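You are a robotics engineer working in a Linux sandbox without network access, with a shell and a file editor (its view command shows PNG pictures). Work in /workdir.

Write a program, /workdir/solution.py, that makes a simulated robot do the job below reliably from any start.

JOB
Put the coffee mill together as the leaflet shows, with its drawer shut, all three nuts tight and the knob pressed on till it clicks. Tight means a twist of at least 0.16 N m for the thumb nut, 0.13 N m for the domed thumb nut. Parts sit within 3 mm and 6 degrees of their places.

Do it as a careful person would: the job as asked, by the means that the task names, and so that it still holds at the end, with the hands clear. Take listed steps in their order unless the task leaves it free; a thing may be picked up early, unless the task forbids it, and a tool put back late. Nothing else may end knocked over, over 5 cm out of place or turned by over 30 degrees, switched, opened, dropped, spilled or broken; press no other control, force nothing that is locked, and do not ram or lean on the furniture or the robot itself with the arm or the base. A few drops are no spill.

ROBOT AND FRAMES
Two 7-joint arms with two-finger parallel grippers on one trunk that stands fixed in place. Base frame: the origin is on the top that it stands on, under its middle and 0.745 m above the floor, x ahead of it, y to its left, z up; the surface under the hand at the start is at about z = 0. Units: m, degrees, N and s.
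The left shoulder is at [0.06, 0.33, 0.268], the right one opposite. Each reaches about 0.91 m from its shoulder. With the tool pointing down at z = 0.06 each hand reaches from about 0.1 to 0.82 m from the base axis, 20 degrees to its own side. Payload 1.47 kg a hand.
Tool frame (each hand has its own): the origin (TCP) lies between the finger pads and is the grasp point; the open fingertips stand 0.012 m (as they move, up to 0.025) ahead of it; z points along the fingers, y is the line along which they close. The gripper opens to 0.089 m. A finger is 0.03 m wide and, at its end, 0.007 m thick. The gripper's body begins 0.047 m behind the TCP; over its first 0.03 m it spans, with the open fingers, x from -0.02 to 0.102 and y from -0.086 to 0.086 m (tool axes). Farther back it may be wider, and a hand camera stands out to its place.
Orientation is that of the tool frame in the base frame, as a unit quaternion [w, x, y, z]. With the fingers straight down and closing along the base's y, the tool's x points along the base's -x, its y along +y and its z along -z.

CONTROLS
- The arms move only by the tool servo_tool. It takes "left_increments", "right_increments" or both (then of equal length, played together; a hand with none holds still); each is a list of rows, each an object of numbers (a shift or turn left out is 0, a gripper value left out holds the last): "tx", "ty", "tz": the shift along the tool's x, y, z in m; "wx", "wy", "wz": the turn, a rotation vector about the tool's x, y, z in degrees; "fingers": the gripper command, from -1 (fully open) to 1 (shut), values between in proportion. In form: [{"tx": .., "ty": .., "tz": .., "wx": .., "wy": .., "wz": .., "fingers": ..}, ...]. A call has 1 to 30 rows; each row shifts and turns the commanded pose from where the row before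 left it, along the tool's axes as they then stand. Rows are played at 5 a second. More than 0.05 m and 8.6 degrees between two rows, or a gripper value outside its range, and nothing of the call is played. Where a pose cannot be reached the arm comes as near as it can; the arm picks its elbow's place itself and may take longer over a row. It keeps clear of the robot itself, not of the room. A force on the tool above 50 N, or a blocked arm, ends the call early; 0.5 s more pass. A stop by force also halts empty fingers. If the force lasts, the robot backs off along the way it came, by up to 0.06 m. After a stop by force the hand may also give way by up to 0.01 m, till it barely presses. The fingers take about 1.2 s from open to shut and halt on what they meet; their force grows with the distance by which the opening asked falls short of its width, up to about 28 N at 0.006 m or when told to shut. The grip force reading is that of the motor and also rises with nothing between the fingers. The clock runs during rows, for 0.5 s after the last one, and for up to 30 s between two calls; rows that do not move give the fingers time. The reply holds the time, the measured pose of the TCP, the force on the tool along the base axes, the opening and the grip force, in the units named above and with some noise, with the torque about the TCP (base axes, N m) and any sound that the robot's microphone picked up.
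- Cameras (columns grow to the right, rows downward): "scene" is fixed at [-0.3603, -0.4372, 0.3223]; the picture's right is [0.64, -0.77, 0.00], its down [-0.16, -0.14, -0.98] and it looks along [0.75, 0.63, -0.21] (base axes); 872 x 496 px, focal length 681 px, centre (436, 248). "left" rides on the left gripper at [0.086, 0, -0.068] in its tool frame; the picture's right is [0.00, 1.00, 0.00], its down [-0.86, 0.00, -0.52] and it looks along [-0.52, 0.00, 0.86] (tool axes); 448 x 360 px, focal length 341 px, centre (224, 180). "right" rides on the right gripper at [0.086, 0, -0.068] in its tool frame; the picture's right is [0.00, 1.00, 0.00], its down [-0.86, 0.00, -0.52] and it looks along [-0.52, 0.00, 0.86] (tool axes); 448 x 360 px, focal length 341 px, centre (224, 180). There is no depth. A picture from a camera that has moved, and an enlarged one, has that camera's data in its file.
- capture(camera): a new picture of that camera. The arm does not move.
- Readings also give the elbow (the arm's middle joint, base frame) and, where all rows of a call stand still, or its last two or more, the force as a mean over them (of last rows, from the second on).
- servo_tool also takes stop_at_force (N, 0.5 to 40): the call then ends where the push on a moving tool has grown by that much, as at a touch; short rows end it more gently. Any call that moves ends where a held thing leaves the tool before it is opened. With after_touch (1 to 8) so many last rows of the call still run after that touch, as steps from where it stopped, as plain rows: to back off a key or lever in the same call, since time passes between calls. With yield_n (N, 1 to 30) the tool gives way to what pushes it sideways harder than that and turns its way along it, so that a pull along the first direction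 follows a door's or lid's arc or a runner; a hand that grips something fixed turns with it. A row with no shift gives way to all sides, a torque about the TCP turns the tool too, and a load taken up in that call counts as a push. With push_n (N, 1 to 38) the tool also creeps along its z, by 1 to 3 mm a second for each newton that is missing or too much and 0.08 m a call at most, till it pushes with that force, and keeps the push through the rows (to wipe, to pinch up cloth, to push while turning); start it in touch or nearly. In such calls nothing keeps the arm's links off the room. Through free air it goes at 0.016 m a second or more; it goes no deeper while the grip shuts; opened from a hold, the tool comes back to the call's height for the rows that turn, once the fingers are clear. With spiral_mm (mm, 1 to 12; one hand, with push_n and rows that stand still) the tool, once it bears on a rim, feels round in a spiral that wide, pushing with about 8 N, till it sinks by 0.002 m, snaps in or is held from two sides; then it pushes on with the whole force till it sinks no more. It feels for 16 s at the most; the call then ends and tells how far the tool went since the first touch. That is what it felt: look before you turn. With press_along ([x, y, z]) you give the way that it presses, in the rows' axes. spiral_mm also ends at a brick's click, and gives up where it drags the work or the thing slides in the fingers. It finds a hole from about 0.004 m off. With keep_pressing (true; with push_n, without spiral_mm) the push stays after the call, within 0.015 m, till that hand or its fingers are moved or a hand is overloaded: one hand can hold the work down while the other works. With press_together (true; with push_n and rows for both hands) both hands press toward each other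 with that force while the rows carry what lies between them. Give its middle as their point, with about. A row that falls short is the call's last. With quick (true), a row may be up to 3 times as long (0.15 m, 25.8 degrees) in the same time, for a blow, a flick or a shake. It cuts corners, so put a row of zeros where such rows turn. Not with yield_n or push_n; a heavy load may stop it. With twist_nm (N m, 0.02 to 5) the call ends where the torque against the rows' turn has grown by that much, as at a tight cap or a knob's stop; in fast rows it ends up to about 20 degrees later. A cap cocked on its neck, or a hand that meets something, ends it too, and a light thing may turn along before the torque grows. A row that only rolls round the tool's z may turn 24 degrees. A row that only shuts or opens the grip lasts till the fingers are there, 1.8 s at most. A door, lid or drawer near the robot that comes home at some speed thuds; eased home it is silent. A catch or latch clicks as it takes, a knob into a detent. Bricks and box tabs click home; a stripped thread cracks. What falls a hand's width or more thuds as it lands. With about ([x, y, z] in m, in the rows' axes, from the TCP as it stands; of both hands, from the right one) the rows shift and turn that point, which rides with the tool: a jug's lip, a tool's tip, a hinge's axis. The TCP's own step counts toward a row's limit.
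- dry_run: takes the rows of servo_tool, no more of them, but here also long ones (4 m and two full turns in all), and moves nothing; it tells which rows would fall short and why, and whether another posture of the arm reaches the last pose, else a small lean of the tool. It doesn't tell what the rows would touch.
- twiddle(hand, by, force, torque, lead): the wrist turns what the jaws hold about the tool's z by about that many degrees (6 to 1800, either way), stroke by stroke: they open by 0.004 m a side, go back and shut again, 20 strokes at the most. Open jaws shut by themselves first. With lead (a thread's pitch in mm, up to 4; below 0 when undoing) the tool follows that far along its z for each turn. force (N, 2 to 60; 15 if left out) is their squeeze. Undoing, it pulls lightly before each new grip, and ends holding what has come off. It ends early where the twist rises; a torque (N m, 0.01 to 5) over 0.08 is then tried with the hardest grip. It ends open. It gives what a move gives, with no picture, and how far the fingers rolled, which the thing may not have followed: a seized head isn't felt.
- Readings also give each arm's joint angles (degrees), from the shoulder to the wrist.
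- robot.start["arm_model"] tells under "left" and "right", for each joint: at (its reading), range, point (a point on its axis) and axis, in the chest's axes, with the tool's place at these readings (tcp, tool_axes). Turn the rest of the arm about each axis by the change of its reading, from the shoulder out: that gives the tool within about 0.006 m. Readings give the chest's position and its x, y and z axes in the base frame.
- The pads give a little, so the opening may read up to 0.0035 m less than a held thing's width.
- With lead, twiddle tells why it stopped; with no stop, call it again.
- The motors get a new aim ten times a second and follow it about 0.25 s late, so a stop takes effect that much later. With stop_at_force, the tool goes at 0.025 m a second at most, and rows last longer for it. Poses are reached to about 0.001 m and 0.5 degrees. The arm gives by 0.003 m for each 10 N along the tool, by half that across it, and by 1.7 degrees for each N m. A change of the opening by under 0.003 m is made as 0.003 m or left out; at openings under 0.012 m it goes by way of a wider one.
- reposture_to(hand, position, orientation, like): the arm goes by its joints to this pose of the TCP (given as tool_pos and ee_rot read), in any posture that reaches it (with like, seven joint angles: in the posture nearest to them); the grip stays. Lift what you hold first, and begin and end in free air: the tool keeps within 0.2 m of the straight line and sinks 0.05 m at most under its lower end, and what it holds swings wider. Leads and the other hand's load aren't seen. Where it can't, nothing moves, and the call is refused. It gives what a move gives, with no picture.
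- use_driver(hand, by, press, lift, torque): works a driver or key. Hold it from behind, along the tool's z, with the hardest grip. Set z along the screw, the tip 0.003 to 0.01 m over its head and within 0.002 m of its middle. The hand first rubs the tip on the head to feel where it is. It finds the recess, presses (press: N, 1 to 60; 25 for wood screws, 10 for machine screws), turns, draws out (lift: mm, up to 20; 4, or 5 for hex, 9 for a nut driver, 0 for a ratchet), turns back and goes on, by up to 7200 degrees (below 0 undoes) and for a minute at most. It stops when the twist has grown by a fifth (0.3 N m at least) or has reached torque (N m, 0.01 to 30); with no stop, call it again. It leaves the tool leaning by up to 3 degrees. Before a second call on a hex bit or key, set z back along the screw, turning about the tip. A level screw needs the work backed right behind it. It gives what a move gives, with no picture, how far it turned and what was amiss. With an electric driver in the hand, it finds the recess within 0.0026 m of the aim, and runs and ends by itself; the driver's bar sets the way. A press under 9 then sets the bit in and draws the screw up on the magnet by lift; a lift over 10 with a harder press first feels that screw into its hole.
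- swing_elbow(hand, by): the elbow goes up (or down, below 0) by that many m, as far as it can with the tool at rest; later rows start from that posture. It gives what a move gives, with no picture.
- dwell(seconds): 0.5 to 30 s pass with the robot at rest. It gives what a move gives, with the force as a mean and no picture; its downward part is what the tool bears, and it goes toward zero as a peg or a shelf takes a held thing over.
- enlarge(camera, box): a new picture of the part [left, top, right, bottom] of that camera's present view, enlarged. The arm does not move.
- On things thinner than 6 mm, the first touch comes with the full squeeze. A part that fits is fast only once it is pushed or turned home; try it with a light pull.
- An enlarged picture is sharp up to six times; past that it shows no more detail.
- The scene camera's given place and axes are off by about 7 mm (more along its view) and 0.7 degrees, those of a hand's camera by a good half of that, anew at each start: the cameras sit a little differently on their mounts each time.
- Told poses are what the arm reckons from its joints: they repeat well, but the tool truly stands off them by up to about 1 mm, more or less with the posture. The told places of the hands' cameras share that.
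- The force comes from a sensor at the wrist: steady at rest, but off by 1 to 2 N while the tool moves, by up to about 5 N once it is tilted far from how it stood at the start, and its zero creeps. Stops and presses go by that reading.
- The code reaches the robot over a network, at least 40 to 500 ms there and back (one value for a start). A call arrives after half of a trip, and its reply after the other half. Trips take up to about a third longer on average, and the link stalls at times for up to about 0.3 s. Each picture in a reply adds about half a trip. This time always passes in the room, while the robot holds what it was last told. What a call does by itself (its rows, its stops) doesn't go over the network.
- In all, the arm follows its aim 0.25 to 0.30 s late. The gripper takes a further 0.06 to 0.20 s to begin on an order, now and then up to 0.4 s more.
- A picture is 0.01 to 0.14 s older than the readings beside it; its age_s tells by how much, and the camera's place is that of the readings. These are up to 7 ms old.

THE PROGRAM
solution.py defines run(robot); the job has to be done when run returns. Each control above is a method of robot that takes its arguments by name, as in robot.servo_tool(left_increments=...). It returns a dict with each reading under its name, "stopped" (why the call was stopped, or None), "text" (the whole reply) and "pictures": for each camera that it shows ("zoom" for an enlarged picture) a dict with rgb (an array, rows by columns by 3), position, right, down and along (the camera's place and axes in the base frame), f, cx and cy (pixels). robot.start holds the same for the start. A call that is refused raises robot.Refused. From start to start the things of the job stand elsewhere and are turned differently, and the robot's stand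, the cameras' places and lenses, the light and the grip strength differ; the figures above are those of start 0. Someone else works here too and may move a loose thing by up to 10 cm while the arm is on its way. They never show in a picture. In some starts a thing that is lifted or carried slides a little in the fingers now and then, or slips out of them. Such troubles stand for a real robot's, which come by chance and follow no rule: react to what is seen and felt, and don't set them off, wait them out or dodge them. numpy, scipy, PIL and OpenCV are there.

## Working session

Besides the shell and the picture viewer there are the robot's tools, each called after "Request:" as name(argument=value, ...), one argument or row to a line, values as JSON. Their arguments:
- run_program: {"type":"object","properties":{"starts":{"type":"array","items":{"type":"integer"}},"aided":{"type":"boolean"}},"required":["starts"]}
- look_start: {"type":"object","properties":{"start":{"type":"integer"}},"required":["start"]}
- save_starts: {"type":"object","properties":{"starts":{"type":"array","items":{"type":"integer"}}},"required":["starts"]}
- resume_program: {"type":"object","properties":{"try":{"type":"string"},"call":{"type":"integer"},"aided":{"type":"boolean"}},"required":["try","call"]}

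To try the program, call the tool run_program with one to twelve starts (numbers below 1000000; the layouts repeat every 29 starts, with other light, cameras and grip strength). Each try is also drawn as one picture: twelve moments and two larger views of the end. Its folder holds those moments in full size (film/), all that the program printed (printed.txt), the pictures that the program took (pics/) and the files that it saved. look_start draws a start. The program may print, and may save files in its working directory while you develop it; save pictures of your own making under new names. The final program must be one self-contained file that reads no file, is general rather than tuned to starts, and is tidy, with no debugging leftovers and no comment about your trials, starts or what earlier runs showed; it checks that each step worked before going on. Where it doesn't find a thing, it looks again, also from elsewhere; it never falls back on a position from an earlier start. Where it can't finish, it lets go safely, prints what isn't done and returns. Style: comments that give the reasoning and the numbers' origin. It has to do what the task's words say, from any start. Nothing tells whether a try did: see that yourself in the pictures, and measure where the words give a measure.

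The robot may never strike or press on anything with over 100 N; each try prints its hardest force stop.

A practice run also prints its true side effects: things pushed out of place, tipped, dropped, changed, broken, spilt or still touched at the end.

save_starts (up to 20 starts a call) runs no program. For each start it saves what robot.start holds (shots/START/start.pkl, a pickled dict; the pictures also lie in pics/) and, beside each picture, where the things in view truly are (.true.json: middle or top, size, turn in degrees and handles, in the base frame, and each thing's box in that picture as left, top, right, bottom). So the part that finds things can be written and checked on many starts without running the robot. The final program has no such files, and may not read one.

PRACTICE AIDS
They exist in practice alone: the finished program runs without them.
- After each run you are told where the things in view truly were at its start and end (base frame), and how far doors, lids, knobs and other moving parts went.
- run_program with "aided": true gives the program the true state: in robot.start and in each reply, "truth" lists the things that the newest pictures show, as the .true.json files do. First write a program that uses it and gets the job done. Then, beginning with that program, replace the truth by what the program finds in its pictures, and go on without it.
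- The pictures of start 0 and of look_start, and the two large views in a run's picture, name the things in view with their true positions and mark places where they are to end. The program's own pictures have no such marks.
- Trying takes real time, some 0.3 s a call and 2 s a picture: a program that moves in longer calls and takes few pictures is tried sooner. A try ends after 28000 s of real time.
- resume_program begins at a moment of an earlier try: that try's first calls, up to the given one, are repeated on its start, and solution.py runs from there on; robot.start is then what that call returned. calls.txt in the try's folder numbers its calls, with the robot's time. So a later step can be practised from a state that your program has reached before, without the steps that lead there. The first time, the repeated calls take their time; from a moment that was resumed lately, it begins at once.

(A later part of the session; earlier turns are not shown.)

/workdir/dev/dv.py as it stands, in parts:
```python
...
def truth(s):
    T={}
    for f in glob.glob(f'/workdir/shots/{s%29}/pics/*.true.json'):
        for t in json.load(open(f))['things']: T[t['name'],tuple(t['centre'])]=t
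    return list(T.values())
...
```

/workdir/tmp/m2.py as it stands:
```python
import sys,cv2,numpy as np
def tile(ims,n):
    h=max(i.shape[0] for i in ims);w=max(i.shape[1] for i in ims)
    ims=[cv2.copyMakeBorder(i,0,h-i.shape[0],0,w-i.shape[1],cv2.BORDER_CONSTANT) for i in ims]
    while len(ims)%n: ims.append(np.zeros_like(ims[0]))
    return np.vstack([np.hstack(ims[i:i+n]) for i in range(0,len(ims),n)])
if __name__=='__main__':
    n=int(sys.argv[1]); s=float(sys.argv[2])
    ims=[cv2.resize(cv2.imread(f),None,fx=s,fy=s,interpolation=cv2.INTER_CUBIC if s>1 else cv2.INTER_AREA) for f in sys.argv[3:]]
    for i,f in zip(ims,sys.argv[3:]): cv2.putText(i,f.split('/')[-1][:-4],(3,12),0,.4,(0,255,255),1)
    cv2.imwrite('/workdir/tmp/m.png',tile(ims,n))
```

```bash
cd /workdir; cat src/e_find.py src/f_grip.py
```

```text
# ---------------------------------------------------------------------------------------------
# Finding things: colour suggests spots, a scan of the edges suggests poses there, and the pose
# that the pictures bear out best after fitting is taken.
# ---------------------------------------------------------------------------------------------
TABLE = ((60, 660), (-540, 660))  # the x and y that are searched: what the two hands reach
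GRID = 4.0
CELLS = np.stack(np.meshgrid(*(np.arange(a, b, GRID) for a, b in TABLE), 0, indexing="ij"), -1)[:, :, 0]


def best_views(pictures, point, blockers, count=4):
    """The pictures that show the point unhidden and most centrally."""
    around = point + 12.0 * np.array([X, -X, Y, -Y, Z])
    ranked = [(-p.shows(around, blockers).sum() + norm((p.project(point) - p.size / 2) / p.size), p) for p in pictures]
    return [p for rank, p in sorted(ranked, key=lambda r: r[0])[:count] if rank < -1]


def stuff_maps(pictures, height, blockers):
    """What the pictures say each cell of the table is made of, if it lies at that height."""
    points = (CELLS + height * Z).reshape(-1, 3)
    total, count = np.zeros((len(points), len(STUFFS)), np.float32), np.full(len(points), 0.5, np.float32)
    for picture in pictures:
        seen = picture.shows(points, blockers)
        total[seen] += picture.stuff_at(points[seen])
        count[seen] += 1
    return (total / count[:, None]).reshape(*CELLS.shape[:2], -1)


def anchor(shape):
    """The middle of a shape's coloured faces, which is what the maps show of it."""
    return shape.skin[shape.stuff != "wood"].mean(0)


def spots(shape, levels, count):
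    """Where the maps hold the shape's colours, in its size, with other colours round about."""
    half = int(shape.radius / GRID) + 8
    coloured, merit = shape.stuff != "wood", 0
    for spin in np.arange(0, shape.period or 1, 15):
        flat = apply(turn(Z, spin), shape.skin - anchor(shape))[:, :2]
        i, j = np.clip(np.rint(flat / GRID).astype(int) + half, 0, 2 * half).T
        stencils = {}
        for stuff in set(shape.stuff[coloured]):
            inside = np.zeros((2 * half + 1,) * 2, np.float32)
            inside[i[shape.stuff == stuff], j[shape.stuff == stuff]] = 1
            around = cv2.dilate(inside, np.ones((9, 9))) - cv2.dilate(inside, np.ones((3, 3)))
            stencils[STUFFS.index(stuff)] = np.sqrt(inside.sum()) * (inside / inside.sum() - around / around.sum())
        for maps in levels:
            merit = np.maximum(merit, sum(cv2.filter2D(maps[..., k], -1, s) for k, s in stencils.items()))
    # Parts lie on wood, so a spot amid cloth or beyond the table's edge counts for less.
    nearby = cv2.blur(levels[0], (2 * half + 5,) * 2)
    merit = merit * (nearby[..., 0] + 0.02) / (nearby.sum(-1) + 0.02)
    peaks = np.argwhere((merit == ndimage.maximum_filter(merit, 9)) & (merit > 0.1 * merit.max()))
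    peaks = peaks[np.argsort(-merit[tuple(peaks.T)])[:count]]
    return peaks * GRID + [TABLE[0][0], TABLE[1][0]]


def attitudes(shape, least, most):
    """The ways a shape may be turned, with its axis between so many degrees off the vertical."""
    step = np.clip(560 / shape.radius, 6, 24)  # about 10 mm at its far end
    spins = np.arange(0, shape.period, step) if shape.period else [0]
    tilt_step = 20 if shape.period else step
    for tilt in np.linspace(least, most, int(np.ceil((most - least) / tilt_step)) + 1):
        count = max(1, round(360 * np.sin(np.radians(tilt)) / tilt_step))
        for bearing, spin in itertools.product(np.arange(count) * 360 / count, spins):
            yield turn(Z, bearing) @ turn(Y, tilt) @ turn(Z, spin - bearing)


def lowest(shape, pose):
    return float((shape.points @ pose[2, :3]).min() + pose[2, 3])


def tilt_of(pose):
    return angle(pose[:3, 2], Z)


def guesses(shape, spot, pictures, tilts, blockers, reach=15.0, heights=(0, 19), count=4):
    """The likeliest poses of a shape that rests near the spot, on the table or on a board."""
    within = np.clip(shape.radius / 16, 1.8, 5)
    shifts = lattice(1.4 * within, (-reach, reach), (-reach, reach), heights)
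    found = []
    for pose in attitudes(shape, *tilts):
        x, y, _ = apply(pose, anchor(shape))
        pose = shift(spot[0] - x, spot[1] - y, -lowest(shape, pose)) @ pose
        merit = scan(shape, pose, shifts, pictures, within, blockers)
        found.append((merit.max(), shift(shifts[merit.argmax()]) @ pose))
    found.sort(key=lambda f: -f[0])
    return [pose for _, pose in found[:count]]


def belief(shape, pose, pictures, blockers):
    """How well edges and colours bear a pose out: true ones get over 0.5, false ones well under."""
    if lowest(shape, pose) < -4:
        return 0.0
    colour = min(1.0, colour_match(shape, pose, pictures, blockers) / 0.4)
    return agreement(shape, pose, pictures, blockers) * colour


def settle(shape, poses, pictures, blockers, slack=None):
    """Fits the shape from each of the poses, and gives the best belief with its pose."""
    reaches = (5, 3.5, 2.5, 2, 1.5, 1.2, 0.8, 0.6)[0 if shape.radius > 40 else 2:]
    fitted = [fit(shape, pose, pictures, reaches, slack, blockers) for pose in poses]
    return max(((belief(shape, pose, pictures, blockers), pose) for pose in fitted), key=lambda f: f[0])


FLAT = (10, 10, 1, 0.2, 0.2, 10)  # slack for what stands flat on the table


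def find_flat(shape, pictures, blockers, spins, count):
    """For big things that colour doesn't give away: scans the whole table for their edges."""
    shifts = lattice(11, *((a - 360, b - 360) for a, b in TABLE), (0, 0))
    poses = [shift(360, 360) @ turn(Z, spin) for spin in spins]
    merit = np.array([scan(shape, pose, shifts, pictures, 7, most=50) for pose in poses])
    for _ in range(count):
        turned, moved = np.unravel_index(merit.argmax(), merit.shape)
        merit[:, norm(shifts - shifts[moved], axis=1) < 30] = -1
        yield fit(shape, shift(shifts[moved]) @ poses[turned], pictures, (9, 6, 4, 3, 2), FLAT, blockers)


def overlap(shape, pose, solids):
    """How deep the shape would reach into other things."""
    points = apply(pose, shape.skin)
    return -min((other.distance(apply(inv(at), points)).min() for other, at in solids), default=0.0)


def recognise(shape, spot, pictures, tilts, blockers, heights=(0, 19)):
    """The belief in the shape's best pose near that spot, and that pose."""
    if not pictures:
        return 0.0, None
    reach = 15 if shape.radius < 50 else 22
    sure, pose = settle(shape, guesses(shape, spot, pictures, tilts, blockers, reach, heights), pictures, blockers)
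    return (sure if overlap(shape, pose, blockers) < 4 else 0.0), pose


def footprint(shape, pose, margin):
    """The cells of the table that a thing covers."""
    cells = np.rint((apply(pose, shape.skin)[:, :2] - CELLS[0, 0, :2]) / GRID).astype(int)
    cells = cells[((cells >= 0) & (cells < CELLS.shape[:2])).all(1)]
    free = np.ones(CELLS.shape[:2], np.uint8)
    free[tuple(cells.T)] = 0
    return cv2.distanceTransform(free, cv2.DIST_L2, 3) * GRID <= margin


class Thing:
    def __init__(self, name, shape, pose=None, sites=()):
        self.name, self.shape, self.pose, self.sites = name, shape, pose, sites
        self.fitted = False  # whether it is in the mill

    @property
    def middle(self):
        return apply(self.pose, self.shape.middle)


class Scene:
    """What is known to stand where."""

    SURE = 0.55  # in close pictures, true poses get 0.6 to 0.9, and a wrong shape hardly 0.5

    def __init__(self, parts, shoulders):
        self.case, self.leaflet = Thing("case", CASE), Thing("leaflet", LEAFLET)
        self.parts, self.boards = parts, []
        self.fixtures = [Thing("robot", FOOT, np.eye(4))] + [Thing("robot", ARM_BASE, shift(*s[:2])) for s in shoulders]
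        self.bare = np.zeros(CELLS.shape[:2], bool)

    def blockers(self, *but):
        things = (self.case, self.leaflet, *self.fixtures, *self.parts)
        return [(t.shape, t.pose) for t in things if t.pose is not None and t not in but]

    def solids(self, *but):
        return self.blockers(*but) + [(t.shape, t.pose) for t in self.boards]

    @property
    def mill(self):
        return [self.case] + [part for part in self.parts if part.fitted]

    def move_mill(self, pose):
        for part in self.mill[1:]:
            part.pose = pose @ inv(self.case.pose) @ part.pose
        self.case.pose = pose

    def find_case(self, pictures):
        best = (0.35, None)
        for spot in spots(CASE, [stuff_maps(pictures, CASE_TOP, ())], 4):
            views = best_views(pictures, np.r_[spot, CASE_TOP], (), 5)
            if views and best[0] < self.SURE:
                poses = guesses(CASE, spot, views, (0, 0), (), 28, (0, 0), 8)
                best = max(best, settle(CASE, poses, views, (), FLAT), key=lambda f: f[0])
        if best[1] is not None:
            self.move_mill(best[1])
        return best[1] is not None

    def find_surroundings(self, pictures):
        blockers = self.blockers(self.leaflet)
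        poses = find_flat(LEAFLET, pictures, blockers, range(-24, 25, 3), 4)
        sure, pose = settle(LEAFLET, poses, pictures, blockers, FLAT)
        self.leaflet.pose = pose if sure > 0.3 else self.leaflet.pose
        blockers, self.boards = self.blockers(), []
        wood = stuff_maps(pictures, BOARD_TOP, ())[..., 0]
        for pose in find_flat(BOARD, pictures, blockers, range(-90, 90, 6), 6):
            alone = all(norm(pose[:2, 3] - board.pose[:2, 3]) > 235 for board in self.boards)
            wooden = wood[footprint(BOARD, pose, 4)].sum() * GRID ** 2 > 0.45 * 270 * 240
            if alone and wooden and agreement(BOARD, pose, pictures, blockers, 1.0) > 0.35:
                # What stands on a board tells which of the two it is, and which way round.
                kinds = [(top, pose @ turn(Z, spin)) for top in (HOLDER, BATTENS) for spin in (0, 180)]
                top, pose = max(kinds, key=lambda kind: agreement(*kind, pictures, blockers, 1.5))
                self.boards += [Thing("board", BOARD, pose), Thing("stand", top, pose)]

    def find_parts(self, pictures, look_closer):
        """Looks for the parts whose places aren't known.

        What stands upright and plain to see is taken first, which leaves few spots for the rest.
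        """
        levels = [stuff_maps(pictures, height, self.blockers()) for height in (8, 20, 32)]

        def account_for(shape, pose):
            for maps in levels:
                maps[footprint(shape, pose, 8)] = 0

        for blocker in self.blockers():
            account_for(*blocker)
        for tilts, count in (((0, 0), 3), ((0, 40), 5), ((50, 180), 3)):
            for part in sorted((p for p in self.parts if p.pose is None), key=lambda p: -p.shape.radius):
                shape = part.shape
                # A round part has few ways to lie, so all of them are tried early.
                ways = (0, 180) if not shape.period and (shape.radius < 30 or tilts[1]) else tilts
                for spot in spots(shape, levels, count):
                    blockers, point = self.blockers(), np.r_[spot, 15]
                    if not tilts[1]:
                        sure, pose = recognise(shape, spot, best_views(pictures, point, blockers), ways, blockers)
                        if sure < 0.5:
                            continue
                        point = apply(pose, shape.middle)
                    sure, pose = recognise(shape, spot, look_closer(point, shape.radius + 14), ways, blockers)
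                    trace("candidate", part.name, spot, ways, round(sure, 2))
                    if sure > self.SURE:
                        part.pose = pose
                        account_for(shape, pose)
                        break
        self.levels = levels
# ---------------------------------------------------------------------------------------------
# Choosing a grip that suits both where a part lies and where it is to go.
# ---------------------------------------------------------------------------------------------
class Site:
    """Where pads can bear on a part: along a line `band` long, on two sides `width` apart.

    The pose lies midway, with y across the pads and z along the line, down through the part.
    """

    def __init__(self, at, width, band, cost=0.0):
        self.pose, self.width, self.band, self.cost = at @ DOWN, width, band, cost

    def grips(self, lean):
        """Tool poses in the part's frame, with their costs.  Deep and central grips hold best."""
        line = np.linspace(-0.5, 0.5, 21) * self.band
        across, along = line * np.sin(np.radians(lean)), line * np.cos(np.radians(lean))
        for x, depth in itertools.product((0, -6, 6, -10, 10), (3.5, 5, 6.5, 8.5, 11, 15, 20)):
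            covered = self.band * np.mean((np.abs(x - across) < 14) & (depth - along > PAD_END))
            if covered > min(4.0, 0.55 * self.band):
                cost = 2 * max(0.0, 1 - covered / min(self.band, 16)) + 0.5 * (x / 10) ** 2 + (3 / depth) ** 2
                yield self.cost + cost, self.pose @ turn(Y, lean) @ shift(-x, 0, depth - tip_ahead(self.width))


def sites_round(radius, low, high, at=np.eye(4), cost=0.0):
    return [Site(at @ turn(Z, spin) @ shift(z=(low + high) / 2), 2 * radius, high - low, cost)
            for spin in range(0, 360, 15)]


def sites_across(at, width, band, cost=0.0):
    return [Site(at @ turn(Z, spin), width, band, cost) for spin in (0, 180)]


class Seat:
    """Where a part is to go: poses that are all as good, and the way in as shifts from them.

    The part is looked at in the first place on that way, and starts to feel its way from the last.
    """

    def __init__(self, poses, way, screwed=False):
        self.poses, self.way, self.screwed = poses, [shift(step) for step in np.array(way, float)], screwed


def any_way_round(pose):
    return [pose @ turn(Z, spin) for spin in range(0, 360, 15)]


Plan = collections.namedtuple("Plan", "cost hand grip width spread place")
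STAND_OFF = 45.0  # the hand comes in along its fingers from that far back


def tightness(least):
    """The cost of passing that near to something.  Things are located to about 0.5 mm."""
    return np.inf if least < 1.0 else (max(0.0, 4.5 - least) / 2.5) ** 2


def room_to_grip(tool, width, own, solids):
    """The cost, and how much wider than the part the fingers should be as they come or go."""
    shut = apply(tool, hull(round(width + 2)))
    cost = tightness(gap(shut, solids, 5))
    if cost == np.inf or gap(shut, [own], 5) < 0.3:
        return np.inf, 0
    choices = []
    for spread, penalty in ((14, 0.0), (8, 0.4)):
        points = hull(round(min(width + spread, FULL_OPEN)))
        sweep = np.vstack([apply(tool @ shift(z=-back), points) for back in (0, 6, 14, 26, STAND_OFF)])
        choices.append((max(cost, tightness(gap(sweep, solids + [own], 5))) + penalty, spread))
        if choices[-1][0] <= cost + 0.4:
            break
    return min(choices)


def plans(scene, hands, part, seat):
    """Ways to take the part and bring it to the seat without letting go, the best first."""
    solids, pose = scene.solids(part), part.pose
    loose = scene.blockers(part, *scene.mill)

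    @functools.lru_cache(maxsize=None)
    def load_is_free(index):
        way = [seat.poses[index] @ step for step in (*seat.way, np.eye(4))]
        sweep = [apply(p, part.shape.skin[:700]) for a, b in zip(way, way[1:]) for p in between(a, b, 8)]
        return gap(np.vstack(sweep) + 2 * Z, loose) > 2

    known = {}

    def room_to_place(index, grip, width):
        place = seat.poses[index]
        key = (*np.round(place @ grip, 1).ravel(), width)
        if key not in known:
            known[key] = room_to_grip(place @ grip, width, (part.shape, place), solids)[0]
            if known[key] < np.inf:
                way = [place @ step @ grip for step in (*seat.way, np.eye(4))]
                sweep = [apply(p, hull(round(width))) for a, b in zip(way, way[1:]) for p in between(a, b, 12)]
                known[key] = max(known[key], tightness(gap(np.vstack(sweep), solids, 5)))
        return known[key] if load_is_free(index) else np.inf

    queue, order, strains = [], itertools.count(), {}
    for hand, site, lean in itertools.product(hands, part.sites, (0,) if seat.screwed else range(-165, 181, 15)):
        rough = site.pose @ turn(Y, lean) @ shift(z=-15)
        if (pose @ rough)[2, 2] > -0.3 or (picking := hand.strain(pose @ rough)) == np.inf:
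            continue
        placing = []
        for index, place in enumerate(seat.poses):
            key = (hand.name, *np.round(place @ rough, 1).ravel())
            if key not in strains:
                # Screwing takes room for the wrist to turn.
                strains[key] = hand.strain(place @ rough) + seat.screwed * (hand.roll(place @ rough) / 90) ** 2
            placing += [(strains[key], index)] * (strains[key] < np.inf)
        for cost, grip in site.grips(lean) if placing else ():
            if not seat.screwed or norm(grip[:2, 3]) < 0.1:
                placing.sort()
                heapq.heappush(queue, (cost + picking + placing[0][0], next(order), "pick", hand, grip, site.width,
                                       0, cost + picking, placing))
    # Room is costly to work out, so it is only added to whatever is cheapest so far.
    for _ in range(6000):
        if not queue:
            return
        total, _, stage, hand, grip, width, spread, cost, placing = heapq.heappop(queue)
        later = []
        if stage == "pick":
            room, spread = room_to_grip(pose @ grip, width, (part.shape, pose), solids)
            later = [(total + room, "place", cost + room, placing)]
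        elif stage == "place":
            later = [(total + room_to_place(placing[0][1], grip, width), "ready", cost, placing)]
            later += [(cost + placing[1][0], "place", cost, placing[1:])] if placing[1:] else []
        else:
            yield Plan(total, hand, grip, width, spread, seat.poses[placing[0][1]])
        for total, stage, cost, placing in later:
            if total < 25:
                heapq.heappush(queue, (total, next(order), stage, hand, grip, width, spread, cost, placing))


def kit():
    """The parts in the leaflet's order, each with the places where it can be gripped."""
    drawer = [s for x in (20, 30, 45) for s in sites_across(shift(x, 0, 24), 56, 18)]
    spindle = sites_round(4.9, 66, 88) + sites_round(4.9, 46, 68, cost=0.3)
    # The hopper is wider than the fingers open.  Flat pads on its curved wall stay 5.2 mm apart.
    rim = [s for spin in range(0, 360, 15) for s in sites_across(turn(Z, spin) @ shift(0, 43.4, 38), 5.2, 8)]
    return [
        Thing("drawer", DRAWER, sites=drawer),
        Thing("spindle", SPINDLE, sites=spindle),
        Thing("burr ring", RING, sites=sites_round(23, 17, 27)),
        Thing("hopper", HOPPER, sites=rim),
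        Thing("bridge bar", BRIDGE, sites=sites_across(shift(z=3.9) @ turn(Z, 90), 22, 7.8)),
        *(Thing("thumb nut", NUT, sites=sites_round(11.6, 4, 14)) for _ in range(2)),
        *(Thing("half lid", LID, sites=sites_round(6.9, 16, 25, shift(27))) for _ in range(2)),
        Thing("notched wheel", WHEEL, sites=sites_round(16.6, 0, 11.8)),
        Thing("crank", CRANK, sites=sites_across(shift(29, 0, 7.4), 11.6, 7)),
        Thing("domed nut", DOME, sites=sites_round(10.6, 0, 12)),
        Thing("knob", KNOB, sites=sites_round(13.4, 15, 28))]
```

```bash
cd /workdir; cat src/g_work.py dev/dv.py
```

```text
# ---------------------------------------------------------------------------------------------
# The two hands in the scene: getting about, looking, picking up and putting down.
# ---------------------------------------------------------------------------------------------
class Bench:
    def __init__(self, robot):
        readings = dict(robot.start)
        self.hands = [Hand(robot, name, readings) for name in ("right", "left")]
        self.scene = Scene(kit(), [hand.shoulder for hand in self.hands])

    def other(self, hand):
        return self.hands[hand is self.hands[0]]

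    def hand_for(self, point):
        """The hand on whose side of the case the point lies."""
        return self.hands[int(point[1] > self.scene.case.pose[1, 3])]

    # ---- getting about ----

    def routes(self, hand, goal):
        """Ways to the goal as lists of poses, the lower ones first."""
        start = hand.pose
        far = norm(start[:2, 3] - goal[:2, 3]) > 130
        # On a long way an empty hand keeps above all loose things, wherever they may be by now.
        lowest_top = 200 if far and not hand.part else min(start[2, 3], goal[2, 3])
        if not far or min(start[2, 3], goal[2, 3]) >= lowest_top:
            yield [goal]
        for top in lowest_top + np.array([0, 30, 65, 110, 160, 220, 290]):
            up, over = (shift(z=max(0.0, top - pose[2, 3])) @ pose for pose in (start, goal))
            yield [up, over, goal]
            poses = hand.way([up, over])[len(hand.way([up])):]
            nearest = min(poses, key=hand.stretch)
            if hand.stretch(nearest) < 300:
                outward = unit((apply(nearest, hand.WRIST) - hand.shoulder) * [1, 1, 0] + 40 * X)
                yield [up, shift(outward * (320 - hand.stretch(nearest))) @ nearest, over, goal]

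    def travel(self, hand, goal):
        """Takes the hand, with what it holds, to the goal by the first way that is free."""
        other = self.other(hand)
        solids = self.scene.solids(hand.part) + [(PALM, other.pose), *fingers(other.pose, other.opening)]
        points, ends = hand.points(), (hand.pose, goal)
        room = [gap(apply(end, points), solids) for end in ends]
        least_stretch = min(205, *map(hand.stretch, ends)) - 5

        def free(pose):
            # Close to the ends the way can't be wider than it is there.
            away = [norm(pose[:2, 3] - end[:2, 3]) + 2 * apart(pose, end)[1] for end in ends]
            need = min(18, *(r + 0.3 * a for r, a in zip(room, away))) - 1.5
            return hand.stretch(pose) > least_stretch and gap(apply(pose, points), solids, need + 1) > need

        for goals in self.routes(hand, goal):
            if all(map(free, hand.way(goals, 18.0, 6.0))) and hand.reaches(goals):
                return hand.move(*goals, step=25.0 if hand.part else 40.0)
        raise Setback(f"the {hand.name} hand has no free way")

    def park(self, hand):
        if apart(hand.pose, hand.parking)[0] > 20:
            self.travel(hand, hand.parking)

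    # ---- looking ----

    def view(self, hand, target, distance, bearing, pitch, unlike=(), blockers=()):
        """Brings the camera about so far from the target, from another side than the pictures `unlike`."""
        self.park(self.other(hand))
        options = []
        for farther, round_by, steeper in itertools.product((0, 50, -40), range(-180, 180, 20), (0, -14, 14)):
            tool = camera_pose(target, distance + farther, bearing + round_by, pitch + steeper)
            eye = (tool @ CAMERA)[:3, 3]
            cost = 0.6 * hand.strain(tool) + (round_by / 70) ** 2 + (steeper / 20) ** 2 + (farther / 70) ** 2
            cost += sum((max(0, 38 - angle(eye - target, p.eye - target)) / 9) ** 2 for p in unlike)
            options.append((cost, tool, eye))
        options = [option for option in sorted(options, key=lambda o: o[0])[:60] if option[0] < np.inf]
        around = target + 12.0 * np.array([X, -X, Y, -Y, Z])

        def hidden(eye):
            return sum(shape.hides(apply(inv(at), around), apply(inv(at), eye)).sum() for shape, at in blockers)

        tries = 0
        for _, tool, _ in sorted(options, key=lambda o: o[0] + hidden(o[2])):
            if tries < 8 and gap(apply(tool, hand.points()), self.scene.solids(hand.part), 30) > 25:
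                try:
                    return self.travel(hand, tool)
                except Setback:
                    tries += 1
        raise Setback(f"the {hand.name} hand finds no place to look from")

    def look_closer(self, point, radius, hand=None, blockers=None):
        """Two enlarged pictures of the point, from two sides."""
        hand, pictures = hand or self.hand_for(point), []
        blockers = self.scene.blockers() if blockers is None else blockers
        for _ in range(2):
            bearing = lean_and_twist(hand.pose)[1]
            self.view(hand, point, max(250, 2.6 * radius), bearing, 59, pictures, blockers)
            pictures.append(hand.look(point, radius))
        return pictures

    def look_sideways(self, hand, shots):
        """Pictures (target, radius) from where the hand is and from either side, without turning it.

        Seen like this, what is left of the camera's error is the same for a part and for its seat.
        """
        home, pictures = hand.pose, [[hand.look(*shot)] for shot in shots]
        points, solids = hand.points(), self.scene.solids(hand.part)
        for aside in (1, -1):
            for offset in ((0, 50, -10), (0, 45, -45), (-30, 30, -40), (30, 20, -50)):
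                goal = home @ shift(*np.multiply(offset, (1, aside, 1)))
                way = np.vstack([apply(pose, points) for pose in between(hand.pose, goal, 15)[1:]])
                if hand.stretch(goal) > 195 and gap(way, solids) > 6:
                    hand.move(goal)
                    for series, shot in zip(pictures, shots):
                        series.append(hand.look(*shot))
                    break
        self.travel(hand, home)
        return pictures

    def survey(self, distance=340, pitch=75, rows=(230, 450)):
        """Whole pictures of all the table within reach, each hand taking its side."""
        pictures = {}
        for hand, columns in zip(self.hands, ((-370, -230, -90, 50), (520, 380, 240, 100))):
            pictures[hand] = []
            for i, y in enumerate(columns):
                for x in rows[::1 if i % 2 else -1]:
                    target = np.array([x, y, 0.0])
                    bearing = heading(target - hand.shoulder) + 45 * hand.side
                    self.view(hand, target, distance, hand.side * max(0, hand.side * bearing), pitch)
                    pictures[hand].append(hand.look())
        return pictures

    def get_bearings(self):
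        """Surveys the table and finds out how the hands' cameras sit."""
        pictures, tips = self.survey(), {}
        for hand in self.hands[::-1]:
            hand.wood = wood_colour(pictures[hand])
            self.view(hand, np.array([230.0, 90.0, 0.0]), 380, 30 * hand.side, 59)
            shots = [hand.look(apply(hand.pose, (0, y, 0)), 27) for y in (-48, 48)]
            hand.open_to(30)
            hand.servo([{}])
            shots.append(hand.look(apply(hand.pose, (0, 0, 10)), 30))
            hand.open_to(FULL_OPEN)
            tips[hand] = [(pose, picture) for picture in shots for _, pose in picture.blockers]
            for picture in shots:
                picture.blockers = []
            hand.mount = rough_mount(tips[hand])
            for picture in pictures[hand]:
                picture.wood = hand.wood
                picture.set_mount(hand.mount)
        everything = sum(pictures.values(), [])
        if not self.scene.find_case(everything):
            raise Setback("the case wasn't found")
        for hand in self.hands:
            top, of_case = apply(self.scene.case.pose, (0, 0, CASE_TOP)), []
            for distance, bearing, pitch in ((230, 0, 59), (370, 0, 70), (330, 70, 50), (270, 140, 70)):
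                self.view(hand, top, distance, hand.side * bearing, pitch)
                of_case.append(hand.look(top, 120))
            self.scene.case.pose, hand.mount = calibrate(hand.mount, self.scene.case.pose, of_case, tips[hand])
            trace("mount", hand.name, hand.mount[:3, 3], rotvec(hand.mount), self.scene.case.pose[:3, 3], agreement(CASE, self.scene.case.pose, of_case))
            for picture in pictures[hand]:
                picture.set_mount(hand.mount)
        self.scene.find_surroundings(everything)
        self.scene.find_parts(everything, self.look_closer)

    def measure(self, part, pictures, blockers):
        """Fits a resting part anew.  A tilt too small to be told from none is taken as none."""
        sure, pose = settle(part.shape, [part.pose], pictures, blockers)
        if tilt_of(pose) < max(1.2, 80 / part.shape.radius):
            pose = spun(pose, apply(pose, part.shape.middle), swing(pose[:3, 2], Z))
            pose = fit(part.shape, pose, pictures, (0.8, 0.6, 0.5), (5, 5, 5, 0.01, 0.01, 10), blockers)
        return sure, pose

    # ---- picking up and putting down ----

    def choose(self, part, seat):
        """The best plan that the arm can carry out, or None."""
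        if not part.shape.period and tilt_of(part.pose) > 5:
            # With its y level, a round part offers a grip in which both fingers are equally high.
            part.pose = part.pose @ turn(Z, heading(part.pose[2, :2]))
        for plan in itertools.islice(plans(self.scene, self.hands, part, seat), 12):
            pick, place = part.pose @ plan.grip, plan.place @ plan.grip
            self.park(self.other(plan.hand))
            high = [shift(z=max(40, 230 - pose[2, 3])) @ pose for pose in (pick, place)]
            if plan.hand.reaches([high[0], pick]) and plan.hand.reaches([high[1], place]):
                trace("plan", part.name, plan.hand.name, round(plan.cost, 1), "tilts", round(angle(pick[:3, 2], -Z)), round(angle(place[:3, 2], -Z)), "rolls", round(plan.hand.roll(pick)), round(plan.hand.roll(place)), "grip", plan.grip[:3, 3], plan.spread)
                return plan
        return None

    def pick(self, part, plan):
        hand, shape = plan.hand, part.shape
        self.travel(hand, part.pose @ plan.grip @ shift(z=-STAND_OFF))
        hand.open_to(plan.width + plan.spread)
        pictures, = self.look_sideways(hand, [(part.middle, shape.radius + 8)])
        sure, pose = self.measure(part, pictures, self.scene.blockers(part))
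        trace("before pick", round(sure, 2), apply(pose, shape.middle) - part.middle, round(tilt_of(pose), 1), show=(pictures, [(shape, pose)]))
        far, turned = apart(pose @ plan.grip, part.pose @ plan.grip)
        if sure < 0.45 or far > 6 or turned > 10:
            part.pose = None
            raise Setback(f"the {part.name} isn't where it was")
        part.pose, tool = pose, pose @ plan.grip
        hand.move(tool @ shift(z=-STAND_OFF), step=15.0)
        if hand.feel(tool, 6.0, 5.0):
            trace("touched", (inv(tool) @ hand.pose)[:3, 3])
            if apart(hand.pose, tool)[0] > 2:
                hand.move(hand.pose @ shift(z=-STAND_OFF), step=15.0)
                part.pose = None
                raise Setback(f"something is in the way of gripping the {part.name}")
            tool = hand.pose @ shift(z=-0.7)
        hand.align(tool)
        hand.open_to(0)
        hand.servo([{}])
        trace("gripped", hand.opening, plan.width, hand.read("wrist_force"))
        # The pads give by up to 3.5 mm.
        if not max(plan.width - 4.5, 0.4) < hand.opening < plan.width + 2:
            hand.open_to(plan.width + plan.spread)
            hand.move(hand.pose @ shift(z=-STAND_OFF), step=15.0)
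            part.pose = None
            raise Setback(f"the grip on the {part.name} failed")
        hand.part, hand.hold = part, shift(y=-(inv(hand.pose) @ tool)[1, 3]) @ inv(hand.pose) @ pose
        hand.gripped = hand.opening
        hand.first_seen = self.in_hand(hand)[1]
        hand.move(shift(z=20) @ hand.pose, step=8.0)
        trace("lifted", hand.opening, hand.read("wrist_force"))

    def in_hand(self, hand, near=None):
        """The belief in the held part's pose in the tool frame as a picture shows it, and that pose."""
        shape, tool = hand.part.shape, hand.pose
        pose = tool @ (hand.hold if near is None else near)
        picture = hand.look(apply(pose, shape.middle), shape.radius + 5)
        pose = fit(shape, pose, [picture], (2.5, 1.5, 1, 0.6, 0.4, 0.3), (2, 0.5, 2, 3, 6, 3), (), tool[:3, :3])
        change = inv(tool) @ pose @ inv(hand.hold)
        trace("in hand", round(agreement(shape, pose, [picture]), 2), apply(change, apply(hand.hold, shape.middle)) - apply(hand.hold, shape.middle), rotvec(change), show=([picture], [(shape, pose)]))
        return agreement(shape, pose, [picture]), inv(tool) @ pose

    def let_go(self, hand, width):
        part, tool = hand.part, hand.pose
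        _, spread = room_to_grip(tool, width, (part.shape, part.pose), self.scene.solids(part))
        hand.part = None
        hand.open_to(width + (spread or 7))
        hand.move(tool @ shift(z=-STAND_OFF), step=12.0)
"""dev helpers: loads src pieces into one namespace"""
import glob,pickle,sys,json,time,os
_ns=globals()
for _f in sorted(glob.glob('/workdir/src/*.py')):
    exec(compile(open(_f).read(),_f,'exec'),_ns)
sys.path.insert(0,'/workdir/tmp')
from m2 import tile
np.set_printoptions(precision=2,suppress=True,linewidth=170)
def toolpose(s,h):
    q=s[h+'_ee_rot']; T=shift(np.array(s[h+'_tool_pos'])*1000); T[:3,:3]=Rotation.from_quat([*q[1:],q[0]]).as_matrix(); return T
def overlay(pic,items,k=2,flip=True,most=900,gain=1.0,crop=None):
    im=cv2.resize(np.clip(pic.rgb[:,:,::-1]*gain,0,255).astype(np.uint8),None,fx=k,fy=k,interpolation=cv2.INTER_CUBIC)
    for sh,po in items:
        _,px,_=outline(sh,po,pic,most)
        for u,v in px: 
            a,b=int(round((u+.5)*k-.5)),int(round((v+.5)*k-.5))
            im[b,a]=(0,255,0)
            if k>1.4: im[b,a-1]=(0,255,0)
    if crop is not None:
        c=pic.project(crop[0])*k; r=int(crop[1]*pic.scale(crop[0])*k)
        im=cv2.resize(cv2.getRectSubPix(im,(2*r,2*r),(float(c[0]),float(c[1]))),(crop[2],crop[2]),interpolation=cv2.INTER_AREA)
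    return im[::-1,::-1].copy() if flip else im
def show(ims,n,f='/workdir/tmp/m.png'): cv2.imwrite(f,tile(list(ims),n))
def label(im,t):
    for i,l in enumerate(str(t).split('\n')): cv2.putText(im,l,(3,13+14*i),0,.42,(0,255,255),1)
    return im
from scipy.spatial import cKDTree
def shapefit(make,P,groups,free=None,reaches=(3,2,1.2,.8,.6,.5,.4),mounts=None,slack=(10,10,10,20,20,20),cell=.5,most=700,verbose=True,psig=3):
    """groups: list of [pose, pictures, (slack)]; mounts: dict key->4x4 to be refined (pictures have .key)"""
    P=dict(P); free=list(P) if free is None else free; keys=list(mounts or {})
    ng=len(groups); n=len(free)+6*ng+6*len(keys)
    firsts=[g[0].copy() for g in groups]
    for reach in reaches:
        S=Shape(*make(P),cell=cell)
        L0=np.concatenate([p.lines() for p in make(P)])
        cnt=np.ceil(norm(L0[:,1]-L0[:,0],axis=1)/(2.5*cell)).astype(int); sh=np.concatenate([(np.arange(k)+.5)/k for k in cnt])[:,None]
        def dense(L): L=np.repeat(L,cnt,0); return L[:,0]+sh*(L[:,1]-L[:,0])
        D0=dense(L0); tree=cKDTree(D0); dD=[]
        for k in free:
            L1=np.concatenate([p.lines() for p in make({**P,k:P[k]+.001})]); dD.append((dense(L1)-D0)/.001)
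        R,O,W=[],[],[]
        prior=np.zeros(n); pull=np.zeros(n); prior[:len(free)]=1/psig**2
        for gi,g in enumerate(groups):
            pose,pics=g[:2]; mid=apply(pose,S.middle); o=len(free)+6*gi
            prior[o:o+6]=1/np.array(g[2] if len(g)>2 else slack,float)**2
            pull[o:o+6]=prior[o:o+6]*np.r_[apply(firsts[gi],S.middle)-mid,rotvec(firsts[gi]@inv(pose))]
            for p in pics:
                x,d,off,c=match(S,pose,p,reach,most)
                if not len(x): continue
                r=np.zeros((len(x),n)); idx=tree.query(apply(inv(pose),x))[1]
                for j in range(len(free)): r[:,j]=((dD[j][idx]@pose[:3,:3].T)*d).sum(1)
                r[:,o:o+6]=motion_rows(x,d,mid)
                if keys:
                    m=len(free)+6*ng+6*keys.index(p.key); A=p.pose[:3,:3]
                    r[:,m:m+6]=-motion_rows((x-p.eye)@A,d@A,np.zeros(3))
                R.append(r);O.append(off);W.append(c)
        prior[len(free)+6*ng:]=np.tile([1/25]*3+[1]*3,len(keys))
        R,O,W=map(np.concatenate,(R,O,W))
        st=solve(R,O,W/(2*reach)**2,np.diag(prior),pull,.4*reach)
        for j,k in enumerate(free): P[k]+=st[j]
        for gi,g in enumerate(groups):
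            s=st[len(free)+6*gi:][:6]; g[0]=shift(s[:3])@spun(g[0],apply(g[0],S.middle),s[3:])
        for ki,k in enumerate(keys):
            s=st[len(free)+6*ng+6*ki:][:6]; mounts[k]=mounts[k]@shift(s[:3])@turn(s[3:])
        if keys:
            for g in groups:
                for p in g[1]: p.set_mount(mounts[p.key])
    if verbose:
        print({k:round(float(v),2) for k,v in P.items()}); e=np.abs(O-R@st)
        print('median resid',np.median(e[W>.5]).round(3),'clear',W.mean().round(2))
        for g in groups: print(' pose',g[0][:3,3],rotvec(g[0]))
        for k in keys: print(' mount',k,mounts[k][:3,3],rotvec(mounts[k]))
    return P,Shape(*make(P),cell=cell)

def load(run,mounts=None):
    L=pickle.load(open(f'/workdir/runs/{run}/log.pkl','rb')); out=[]
    for e in L:
        t=dict(rgb=cv2.imdecode(e['rgb'],1),f=e['f'],cx=e['centre'][0]+.5,cy=e['centre'][1]+.5,position=e['told'][:3,3]/1000,right=e['told'][:3,0],down=e['told'][:3,1],along=e['told'][:3,2])
        p=Picture(t,e['tool'],(mounts or {}).get(e['hand'],np.eye(4)),fingers(e['tool'],e['opening'])); p.name,p.key,p.opening,p.c=e['name'],e['hand'],e['opening'],e.get('c'); out.append(p)
    return out
def truth(s):
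    T={}
    for f in glob.glob(f'/workdir/shots/{s%29}/pics/*.true.json'):
        for t in json.load(open(f))['things']: T[t['name'],tuple(t['centre'])]=t
    return list(T.values())
RUNS=sorted(d.split('/')[-2] for d in glob.glob('/workdir/runs/009*/log.pkl')+glob.glob('/workdir/runs/010*/log.pkl'))
NAMES={'grounds drawer':DRAWER,'burr spindle':SPINDLE,'burr ring':RING,'copper hopper':HOPPER,'bridge bar':BRIDGE,'half lid':LID,'notched wheel':WHEEL,'mill crank':CRANK,'thumb nut':NUT,'crank knob':KNOB,'domed thumb nut':DOME}
def tilt(T): return angle(T[:3,2],Z)
_T={'n':0,'robot':None}
def trace(*a,show=None):
    rb=_T['robot']; tag=''
    if show is not None and rb is not None:
        _T['n']+=1; tag=f"[v{_T['n']}]"
        ims=[overlay(p,show[1],1,most=350) for p in show[0]]; cv2.imwrite(f"v{_T['n']}.jpg",tile(ims,len(ims)))
    print(f"#{rb.n}" if rb else '',*[round(float(x),2) if isinstance(x,(float,np.floating)) else np.round(x,1) if isinstance(x,np.ndarray) else x for x in a],tag,flush=True)
class Counted:
    def __init__(s,robot): s._r=robot; s.n=0; s.start=robot.start; s.Refused=robot.Refused; _T['robot']=s; s.last=None
    def __getattr__(s,k):
        f=getattr(s._r,k)
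        def g(**kw):
            s.n+=1; s.last=f(**kw); return s.last
        return g
def save(b,name):
    sc=b.scene; kind=lambda t:[k for k in('BOARD','HOLDER','BATTENS') if _ns[k] is t.shape][0]
    st=dict(parts=[(p.pose,p.fitted) for p in sc.parts],case=sc.case.pose,leaflet=sc.leaflet.pose,boards=[(kind(t),t.pose) for t in sc.boards],bare=sc.bare,cloth=getattr(sc,'cloth',None),
      hands=[{k:(sc.parts.index(v) if k=='part' and v else v) for k,v in vars(h).items() if k not in('robot','readings')} for h in b.hands],readings={k:v for k,v in b.hands[0].readings.items() if k!='pictures'})
    b.hands[0].servo([{}]); n=_T['robot'].n
    pickle.dump(st,open(f'state_{name}.pkl','wb')); print(f'=== saved {name} at call {n}  t={b.hands[0].readings["t"]} cpu={time.process_time():.0f}',flush=True)
def restore(robot,path,cls,start):
    st=pickle.load(open(path,'rb')); s0=pickle.load(open(f'/workdir/shots/{start%29}/start.pkl','rb'))
    robot.start={**s0,**st['readings'],**{k:v for k,v in robot.start.items() if k!='pictures' and v is not None}}; robot.start['pictures']=st.get('wide') or s0['pictures']
    b=cls(robot); sc=b.scene
    for p,(T,f) in zip(sc.parts,st['parts']): p.pose,p.fitted=T,f
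    sc.case.pose,sc.leaflet.pose,sc.bare=st['case'],st['leaflet'],st['bare']; sc.boards=[Thing(k,_ns[k],T) for k,T in st['boards']]
    if st.get('cloth') is not None: sc.cloth=st['cloth']
    for h,d in zip(b.hands,st['hands']):
        vars(h).update(d); h.part=sc.parts[d['part']] if d['part'] is not None else None
    return b
def report(b):
    for p in b.scene.parts: print(p.name,'MISSING' if p.pose is None else (p.middle.round().tolist(),round(tilt_of(p.pose))),end='; ')
    print([ (t.pose[:2,3].round().tolist(),t.shape is HOLDER) for t in b.scene.boards[1::2]],None if b.scene.leaflet.pose is None else b.scene.leaflet.pose[:2,3])
```

```bash
cd /workdir; ls runs; ls runs/013_start7 | head -30; cat runs/013_start7/printed.txt | tail -40; cat tmp/fd.py; nproc; free -m
```

```text
003_start11
004_start11
005_start3
006_start1
007_start3
008_start3
009_start0
009_start2
010_start1
010_start14
010_start19
010_start23
010_start25
010_start26
010_start27
010_start9
011_start0
012_start0
013_start7
calls.txt
film
film.png
pics
printed.txt
solution.py
state_found.pkl
#82 mount right [-0.6 -0.1  2.7] [-0.   0.1 -0.1] [348.9  90.4  -0.5] 0.73 
#96 mount left [ 0.9  4.2 -7.2] [-0.  -0.4  0.1] [348.7  90.2  -0.4] 0.72 
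#102 candidate hopper [428. 368.] (0, 0) 0.7 
#110 candidate bridge bar [ 384. -132.] (0, 0) 0.84 
#118 candidate spindle [496. 184.] (0, 0) 0.66 
#126 candidate crank [ 336. -128.] (0, 0) 0.65 
#132 candidate half lid [448. -68.] (0, 0) 0.77 
#138 candidate half lid [ 536. -120.] (0, 0) 0.71 
#146 candidate burr ring [368. 260.] (0, 0) 0.79 
#154 candidate knob [ 252. -276.] (0, 180) 0.7 
#160 candidate notched wheel [308. -44.] (0, 180) 0.85 
#166 candidate domed nut [ 500. -200.] (0, 180) 0.89 
#172 candidate thumb nut [ 204. -136.] (0, 180) 0.86 
#178 candidate thumb nut [400. -16.] (0, 180) 0.88 
#186 candidate drawer [292. 328.] (0, 40) 0.66 
drawer ([248.0, 364.0, 29.0], 0); spindle ([493.0, 181.0, 56.0], 0); burr ring ([366.0, 261.0, 24.0], 0); hopper ([425.0, 365.0, 31.0], 0); bridge bar ([381.0, -129.0, 21.0], 1); thumb nut ([202.0, -135.0, 7.0], 1); thumb nut ([400.0, -14.0, 16.0], 1); half lid ([452.0, -67.0, 23.0], 0); half lid ([534.0, -120.0, 13.0], 0); notched wheel ([308.0, -44.0, 15.0], 1); crank ([336.0, -127.0, 21.0], 1); domed nut ([499.0, -200.0, 10.0], 1); knob ([249.0, -275.0, 12.0], 94); [([314.0, 311.0], True), ([347.0, 549.0], False), ([351.0, -130.0], False)] [536.17 351.13]
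=== saved found at call 187  t=266.5 cpu=39
real 195.45138001441956
import sys; sys.path.insert(0,'/workdir/dev')
from dv import *
MM=pickle.load(open('tmp/mounts.pkl','rb'));CC=pickle.load(open('tmp/cases.pkl','rb')); LL=pickle.load(open('tmp/labels.pkl','rb'))
def survey(r,cal=True):
    P=[p for p in load(r,MM[r] if cal else {h:shift(m[:3,3]) for h,m in MM[r].items()}) if p.name=='survey']
    for h in('left','right'):
        Q=[p for p in P if p.key==h]; w=wood_colour(Q)
        for p in Q: p.wood=w
    return P
if __name__=='__main__':
  for r in RUNS[int(sys.argv[1])::2]:
    sc=Scene([Thing(n,s) for n,s in NAMES.items() for _ in range(2 if s in(LID,NUT) else 1)])
    t0=time.time(); sc.find_case(survey(r,False)); e=inv(CC[r])@sc.case.pose; t1=time.time(); sc.case.pose=CC[r]
    P=survey(r); sc.find_surroundings(P); t2=time.time(); sc.find_parts(P); t3=time.time()
    out=[]
    for p in sc.parts:
        c=[(norm(apply(T,p.shape.middle)-p.middle),angle(T[:3,2],p.pose[:3,2])) for n,T,a in LL[r] if n==p.name] if p.pose is not None else [(-1,-1)]
        d,a=min(c,default=(-2,-2)); out.append(f"{p.name.split()[-1][:4]} {p.sure:.2f}"+('' if 0<=d<2 and a<5 else f' **{d:.0f}/{a:.0f}**'))
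    print(r[4:],e[:2,3].round(),round(rotvec(e)[2]),sc.leaflet.pose[:2,3].round(),[(*b.pose[:2,3].round().astype(int).tolist(),round(rotvec(b.pose)[2]),b.shape is HOLDER) for b in sc.boards[1::2]],f'{t1-t0:.0f},{t2-t1:.0f},{t3-t2:.0f}s','|'.join(out))
2
               total        used        free      shared  buff/cache   available
Mem:            3984         327        3563          13         315        3657
Swap:              0           0           0
```

View /workdir/runs/013_start7/film.png

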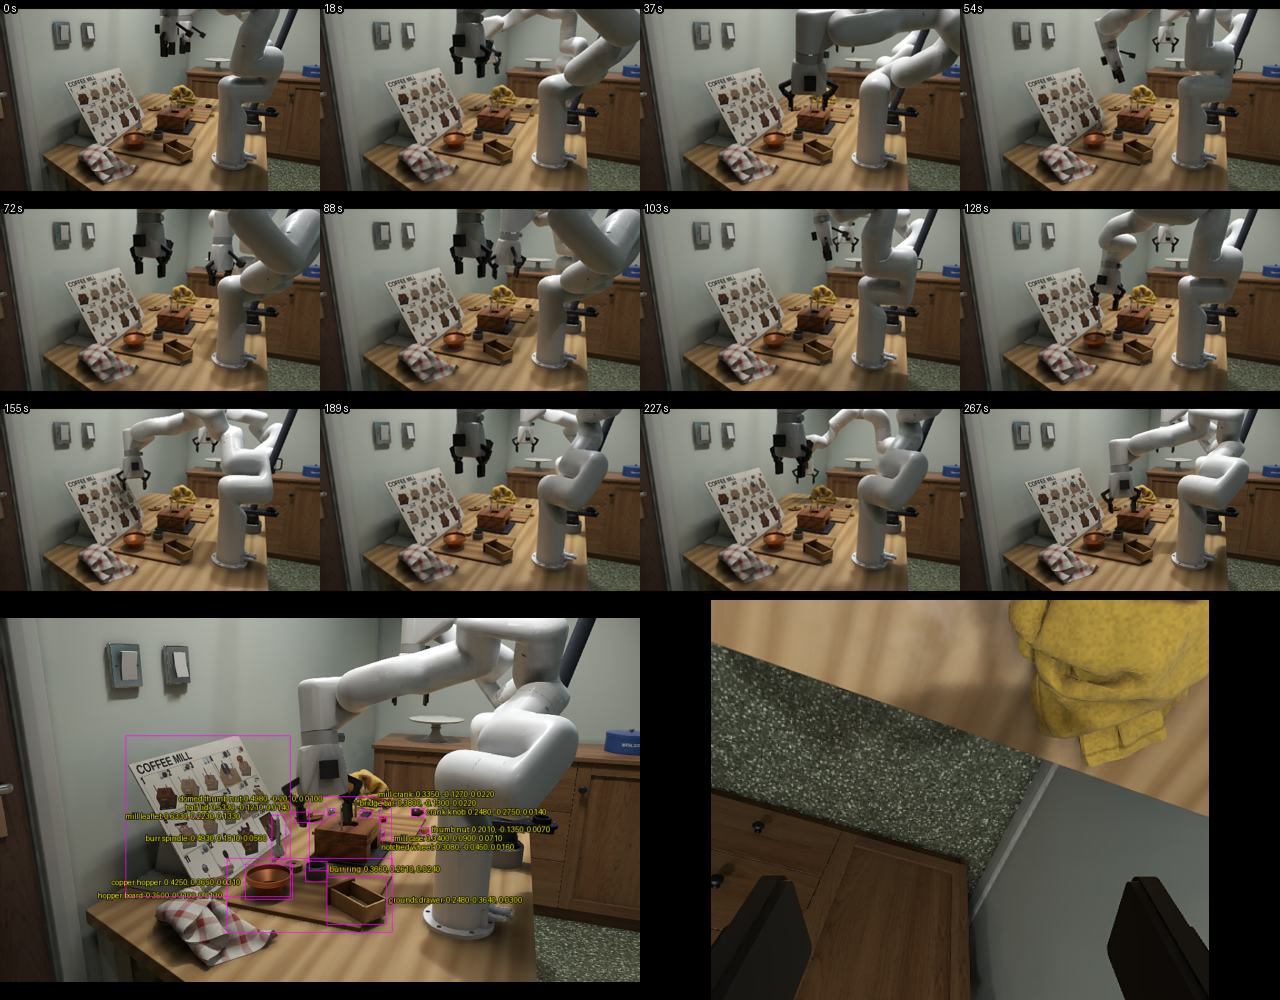

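```bash
cd /workdir; ls runs/013_start7/pics | head -8; ls runs/013_start7/pics | wc -l; cat > tmp/t1.py <<'E'
import sys; sys.path.insert(0,'/workdir/dev')
from dv import *
print(set(t['name'] for s in range(29) for t in truth(s)))
print(truth(7)[0])
for s in range(29):
    o=[]
    for t in truth(s):
        if any(k in t['name'] for k in('board','leaflet','case','shirt','towel')): o.append((t['name'].split()[-1][:4] if 'board' not in t['name'] else t['name'][:4],*[int(1000*c) for c in t['centre'][:2]],round(t.get('turn',t.get('yaw',0)) or 0)))
    print(s,*[f'{a}:{b},{c},{d}' for a,b,c,d in sorted(o)])
E
python3 tmp/t1.py
```

```text
000_left.json
000_left.png
000_right.json
000_right.png
000_scene.json
000_scene.png
006_right.json
006_right.png
118
{'grounds drawer', 'bridge bar', 'domed thumb nut', 'mill leaflet', 'hopper board', 'mill case', 'mill crank', 'yellow t-shirt', 'burr ring', 'red-checked towel', 'notched wheel', 'copper hopper', 'half lid', 'crank knob', 'burr spindle', 'thumb nut', 'crank board'}
{'name': 'mill case', 'centre': [0.34, 0.09, 0.071], 'size': [0.148, 0.164, 0.142], 'yaw': -90.0, 'tilt': 0, 'foot_top_z': [0.0, 0.142], 'box': [92, 0, 241, 116]}
0 case:367,184,-86 cran:300,-30,-90 t-sh:393,-279,0
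1 case:290,40,-90 cran:300,-180,-90 t-sh:393,-428,0
2 case:340,90,-90 cran:350,-130,-90 leaf:630,210,-90
3 case:340,90,-90 cran:350,-130,-90 hopp:350,310,-90
4 case:338,44,-90 cran:350,-180,-90 leaf:630,160,-90
5 case:332,97,-91 cran:350,-130,-90 hopp:350,310,-90
6 case:284,90,180 cran:350,-130,-90 hopp:350,310,-90 leaf:630,210,-90 t-sh:443,-378,0
7 case:340,90,-90 cran:350,-130,-90 leaf:633,223,-90
8 case:271,133,-92 cran:300,-80,-90 hopp:300,360,-90 leaf:584,276,-90 t-sh:393,-328,0
9 case:340,90,-90 hopp:350,310,-90 leaf:619,109,-91
10 case:340,190,-90 cran:350,-30,-90 hopp:350,410,-90
11 case:340,140,-90 cran:350,-80,-90 leaf:622,247,-91
12 case:285,193,-87 cran:300,-30,-90 hopp:300,410,-90 leaf:578,306,-91 towe:420,636,0
13 case:321,94,-93 hopp:342,311,-90 leaf:624,206,-90
14 case:327,98,-91 cran:350,-130,-90 leaf:614,216,-89
15 case:340,90,-90 hopp:350,310,-90 leaf:617,219,-90
16 case:325,-11,-88 cran:350,-230,-90 leaf:630,110,-90
17 case:284,87,-85 hopp:350,310,-90 leaf:630,210,-90
18 case:282,141,-85 cran:300,-80,-90 leaf:578,259,-90
19 case:332,85,-92 hopp:350,310,-90 leaf:631,236,-91
20 case:331,83,-89 cran:350,-130,-90 leaf:628,181,-89 t-sh:443,-378,0
21 case:290,90,-90 cran:300,-130,-90 leaf:580,210,-90
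22 case:340,190,-90 hopp:350,410,-90 leaf:622,294,-88
23 case:340,90,-90 cran:350,-130,-90 hopp:350,310,-90 leaf:630,210,-90
24 case:340,90,-90 hopp:350,310,-90 leaf:630,210,-90
25 case:340,90,-90 cran:350,-130,-90 t-sh:443,-378,0
26 case:318,95,-90 cran:350,-130,-90 leaf:630,210,-90
27 case:295,94,92 cran:350,-130,-90 hopp:350,310,-90 t-sh:443,-379,0
28 case:288,95,-94 cran:350,-130,-90 hopp:350,310,-90 leaf:630,230,-89
```

```bash
cd /workdir; cat runs/013_start7/pics/006_right.json; ls runs/013_start7/pics/*.png | xargs -n1 basename | tr '\n' ' '
```

```text
{"position": [0.4212, -0.287, 0.3287], "right": [0.9431, 0.3323, 0.0039], "down": [0.3202, -0.9119, 0.2566], "along": [0.0888, -0.2408, -0.9665], "f": 341.2, "cx": 224.0, "cy": 180.0, "age_s": 0.042}000_left.png 000_right.png 000_scene.png 006_right.png 009_right.png 013_right.png 016_right.png 020_right.png 023_right.png 027_right.png 030_right.png 036_left.png 040_left.png 043_left.png 047_left.png 050_left.png 054_left.png 057_left.png 061_left.png 064_zoom.png 065_zoom.png 069_zoom.png 076_zoom.png 077_zoom.png 081_zoom.png 087_zoom.png 090_zoom.png 094_zoom.png 097_zoom.png 103_zoom.png 107_zoom.png 110_zoom.png 114_zoom.png 118_zoom.png 122_zoom.png 128_zoom.png 131_zoom.png 137_zoom.png 140_zoom.png 146_zoom.png 150_zoom.png 153_zoom.png 157_zoom.png 160_zoom.png 163_zoom.png 169_zoom.png 172_zoom.png 178_zoom.png 181_zoom.png 185_zoom.png 188_zoom.png 191_zoom.png 195_zoom.png 198_zoom.png 201_zoom.png 205_zoom.png 208_zoom.png 214_zoom.png 217_zoom.png 
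```

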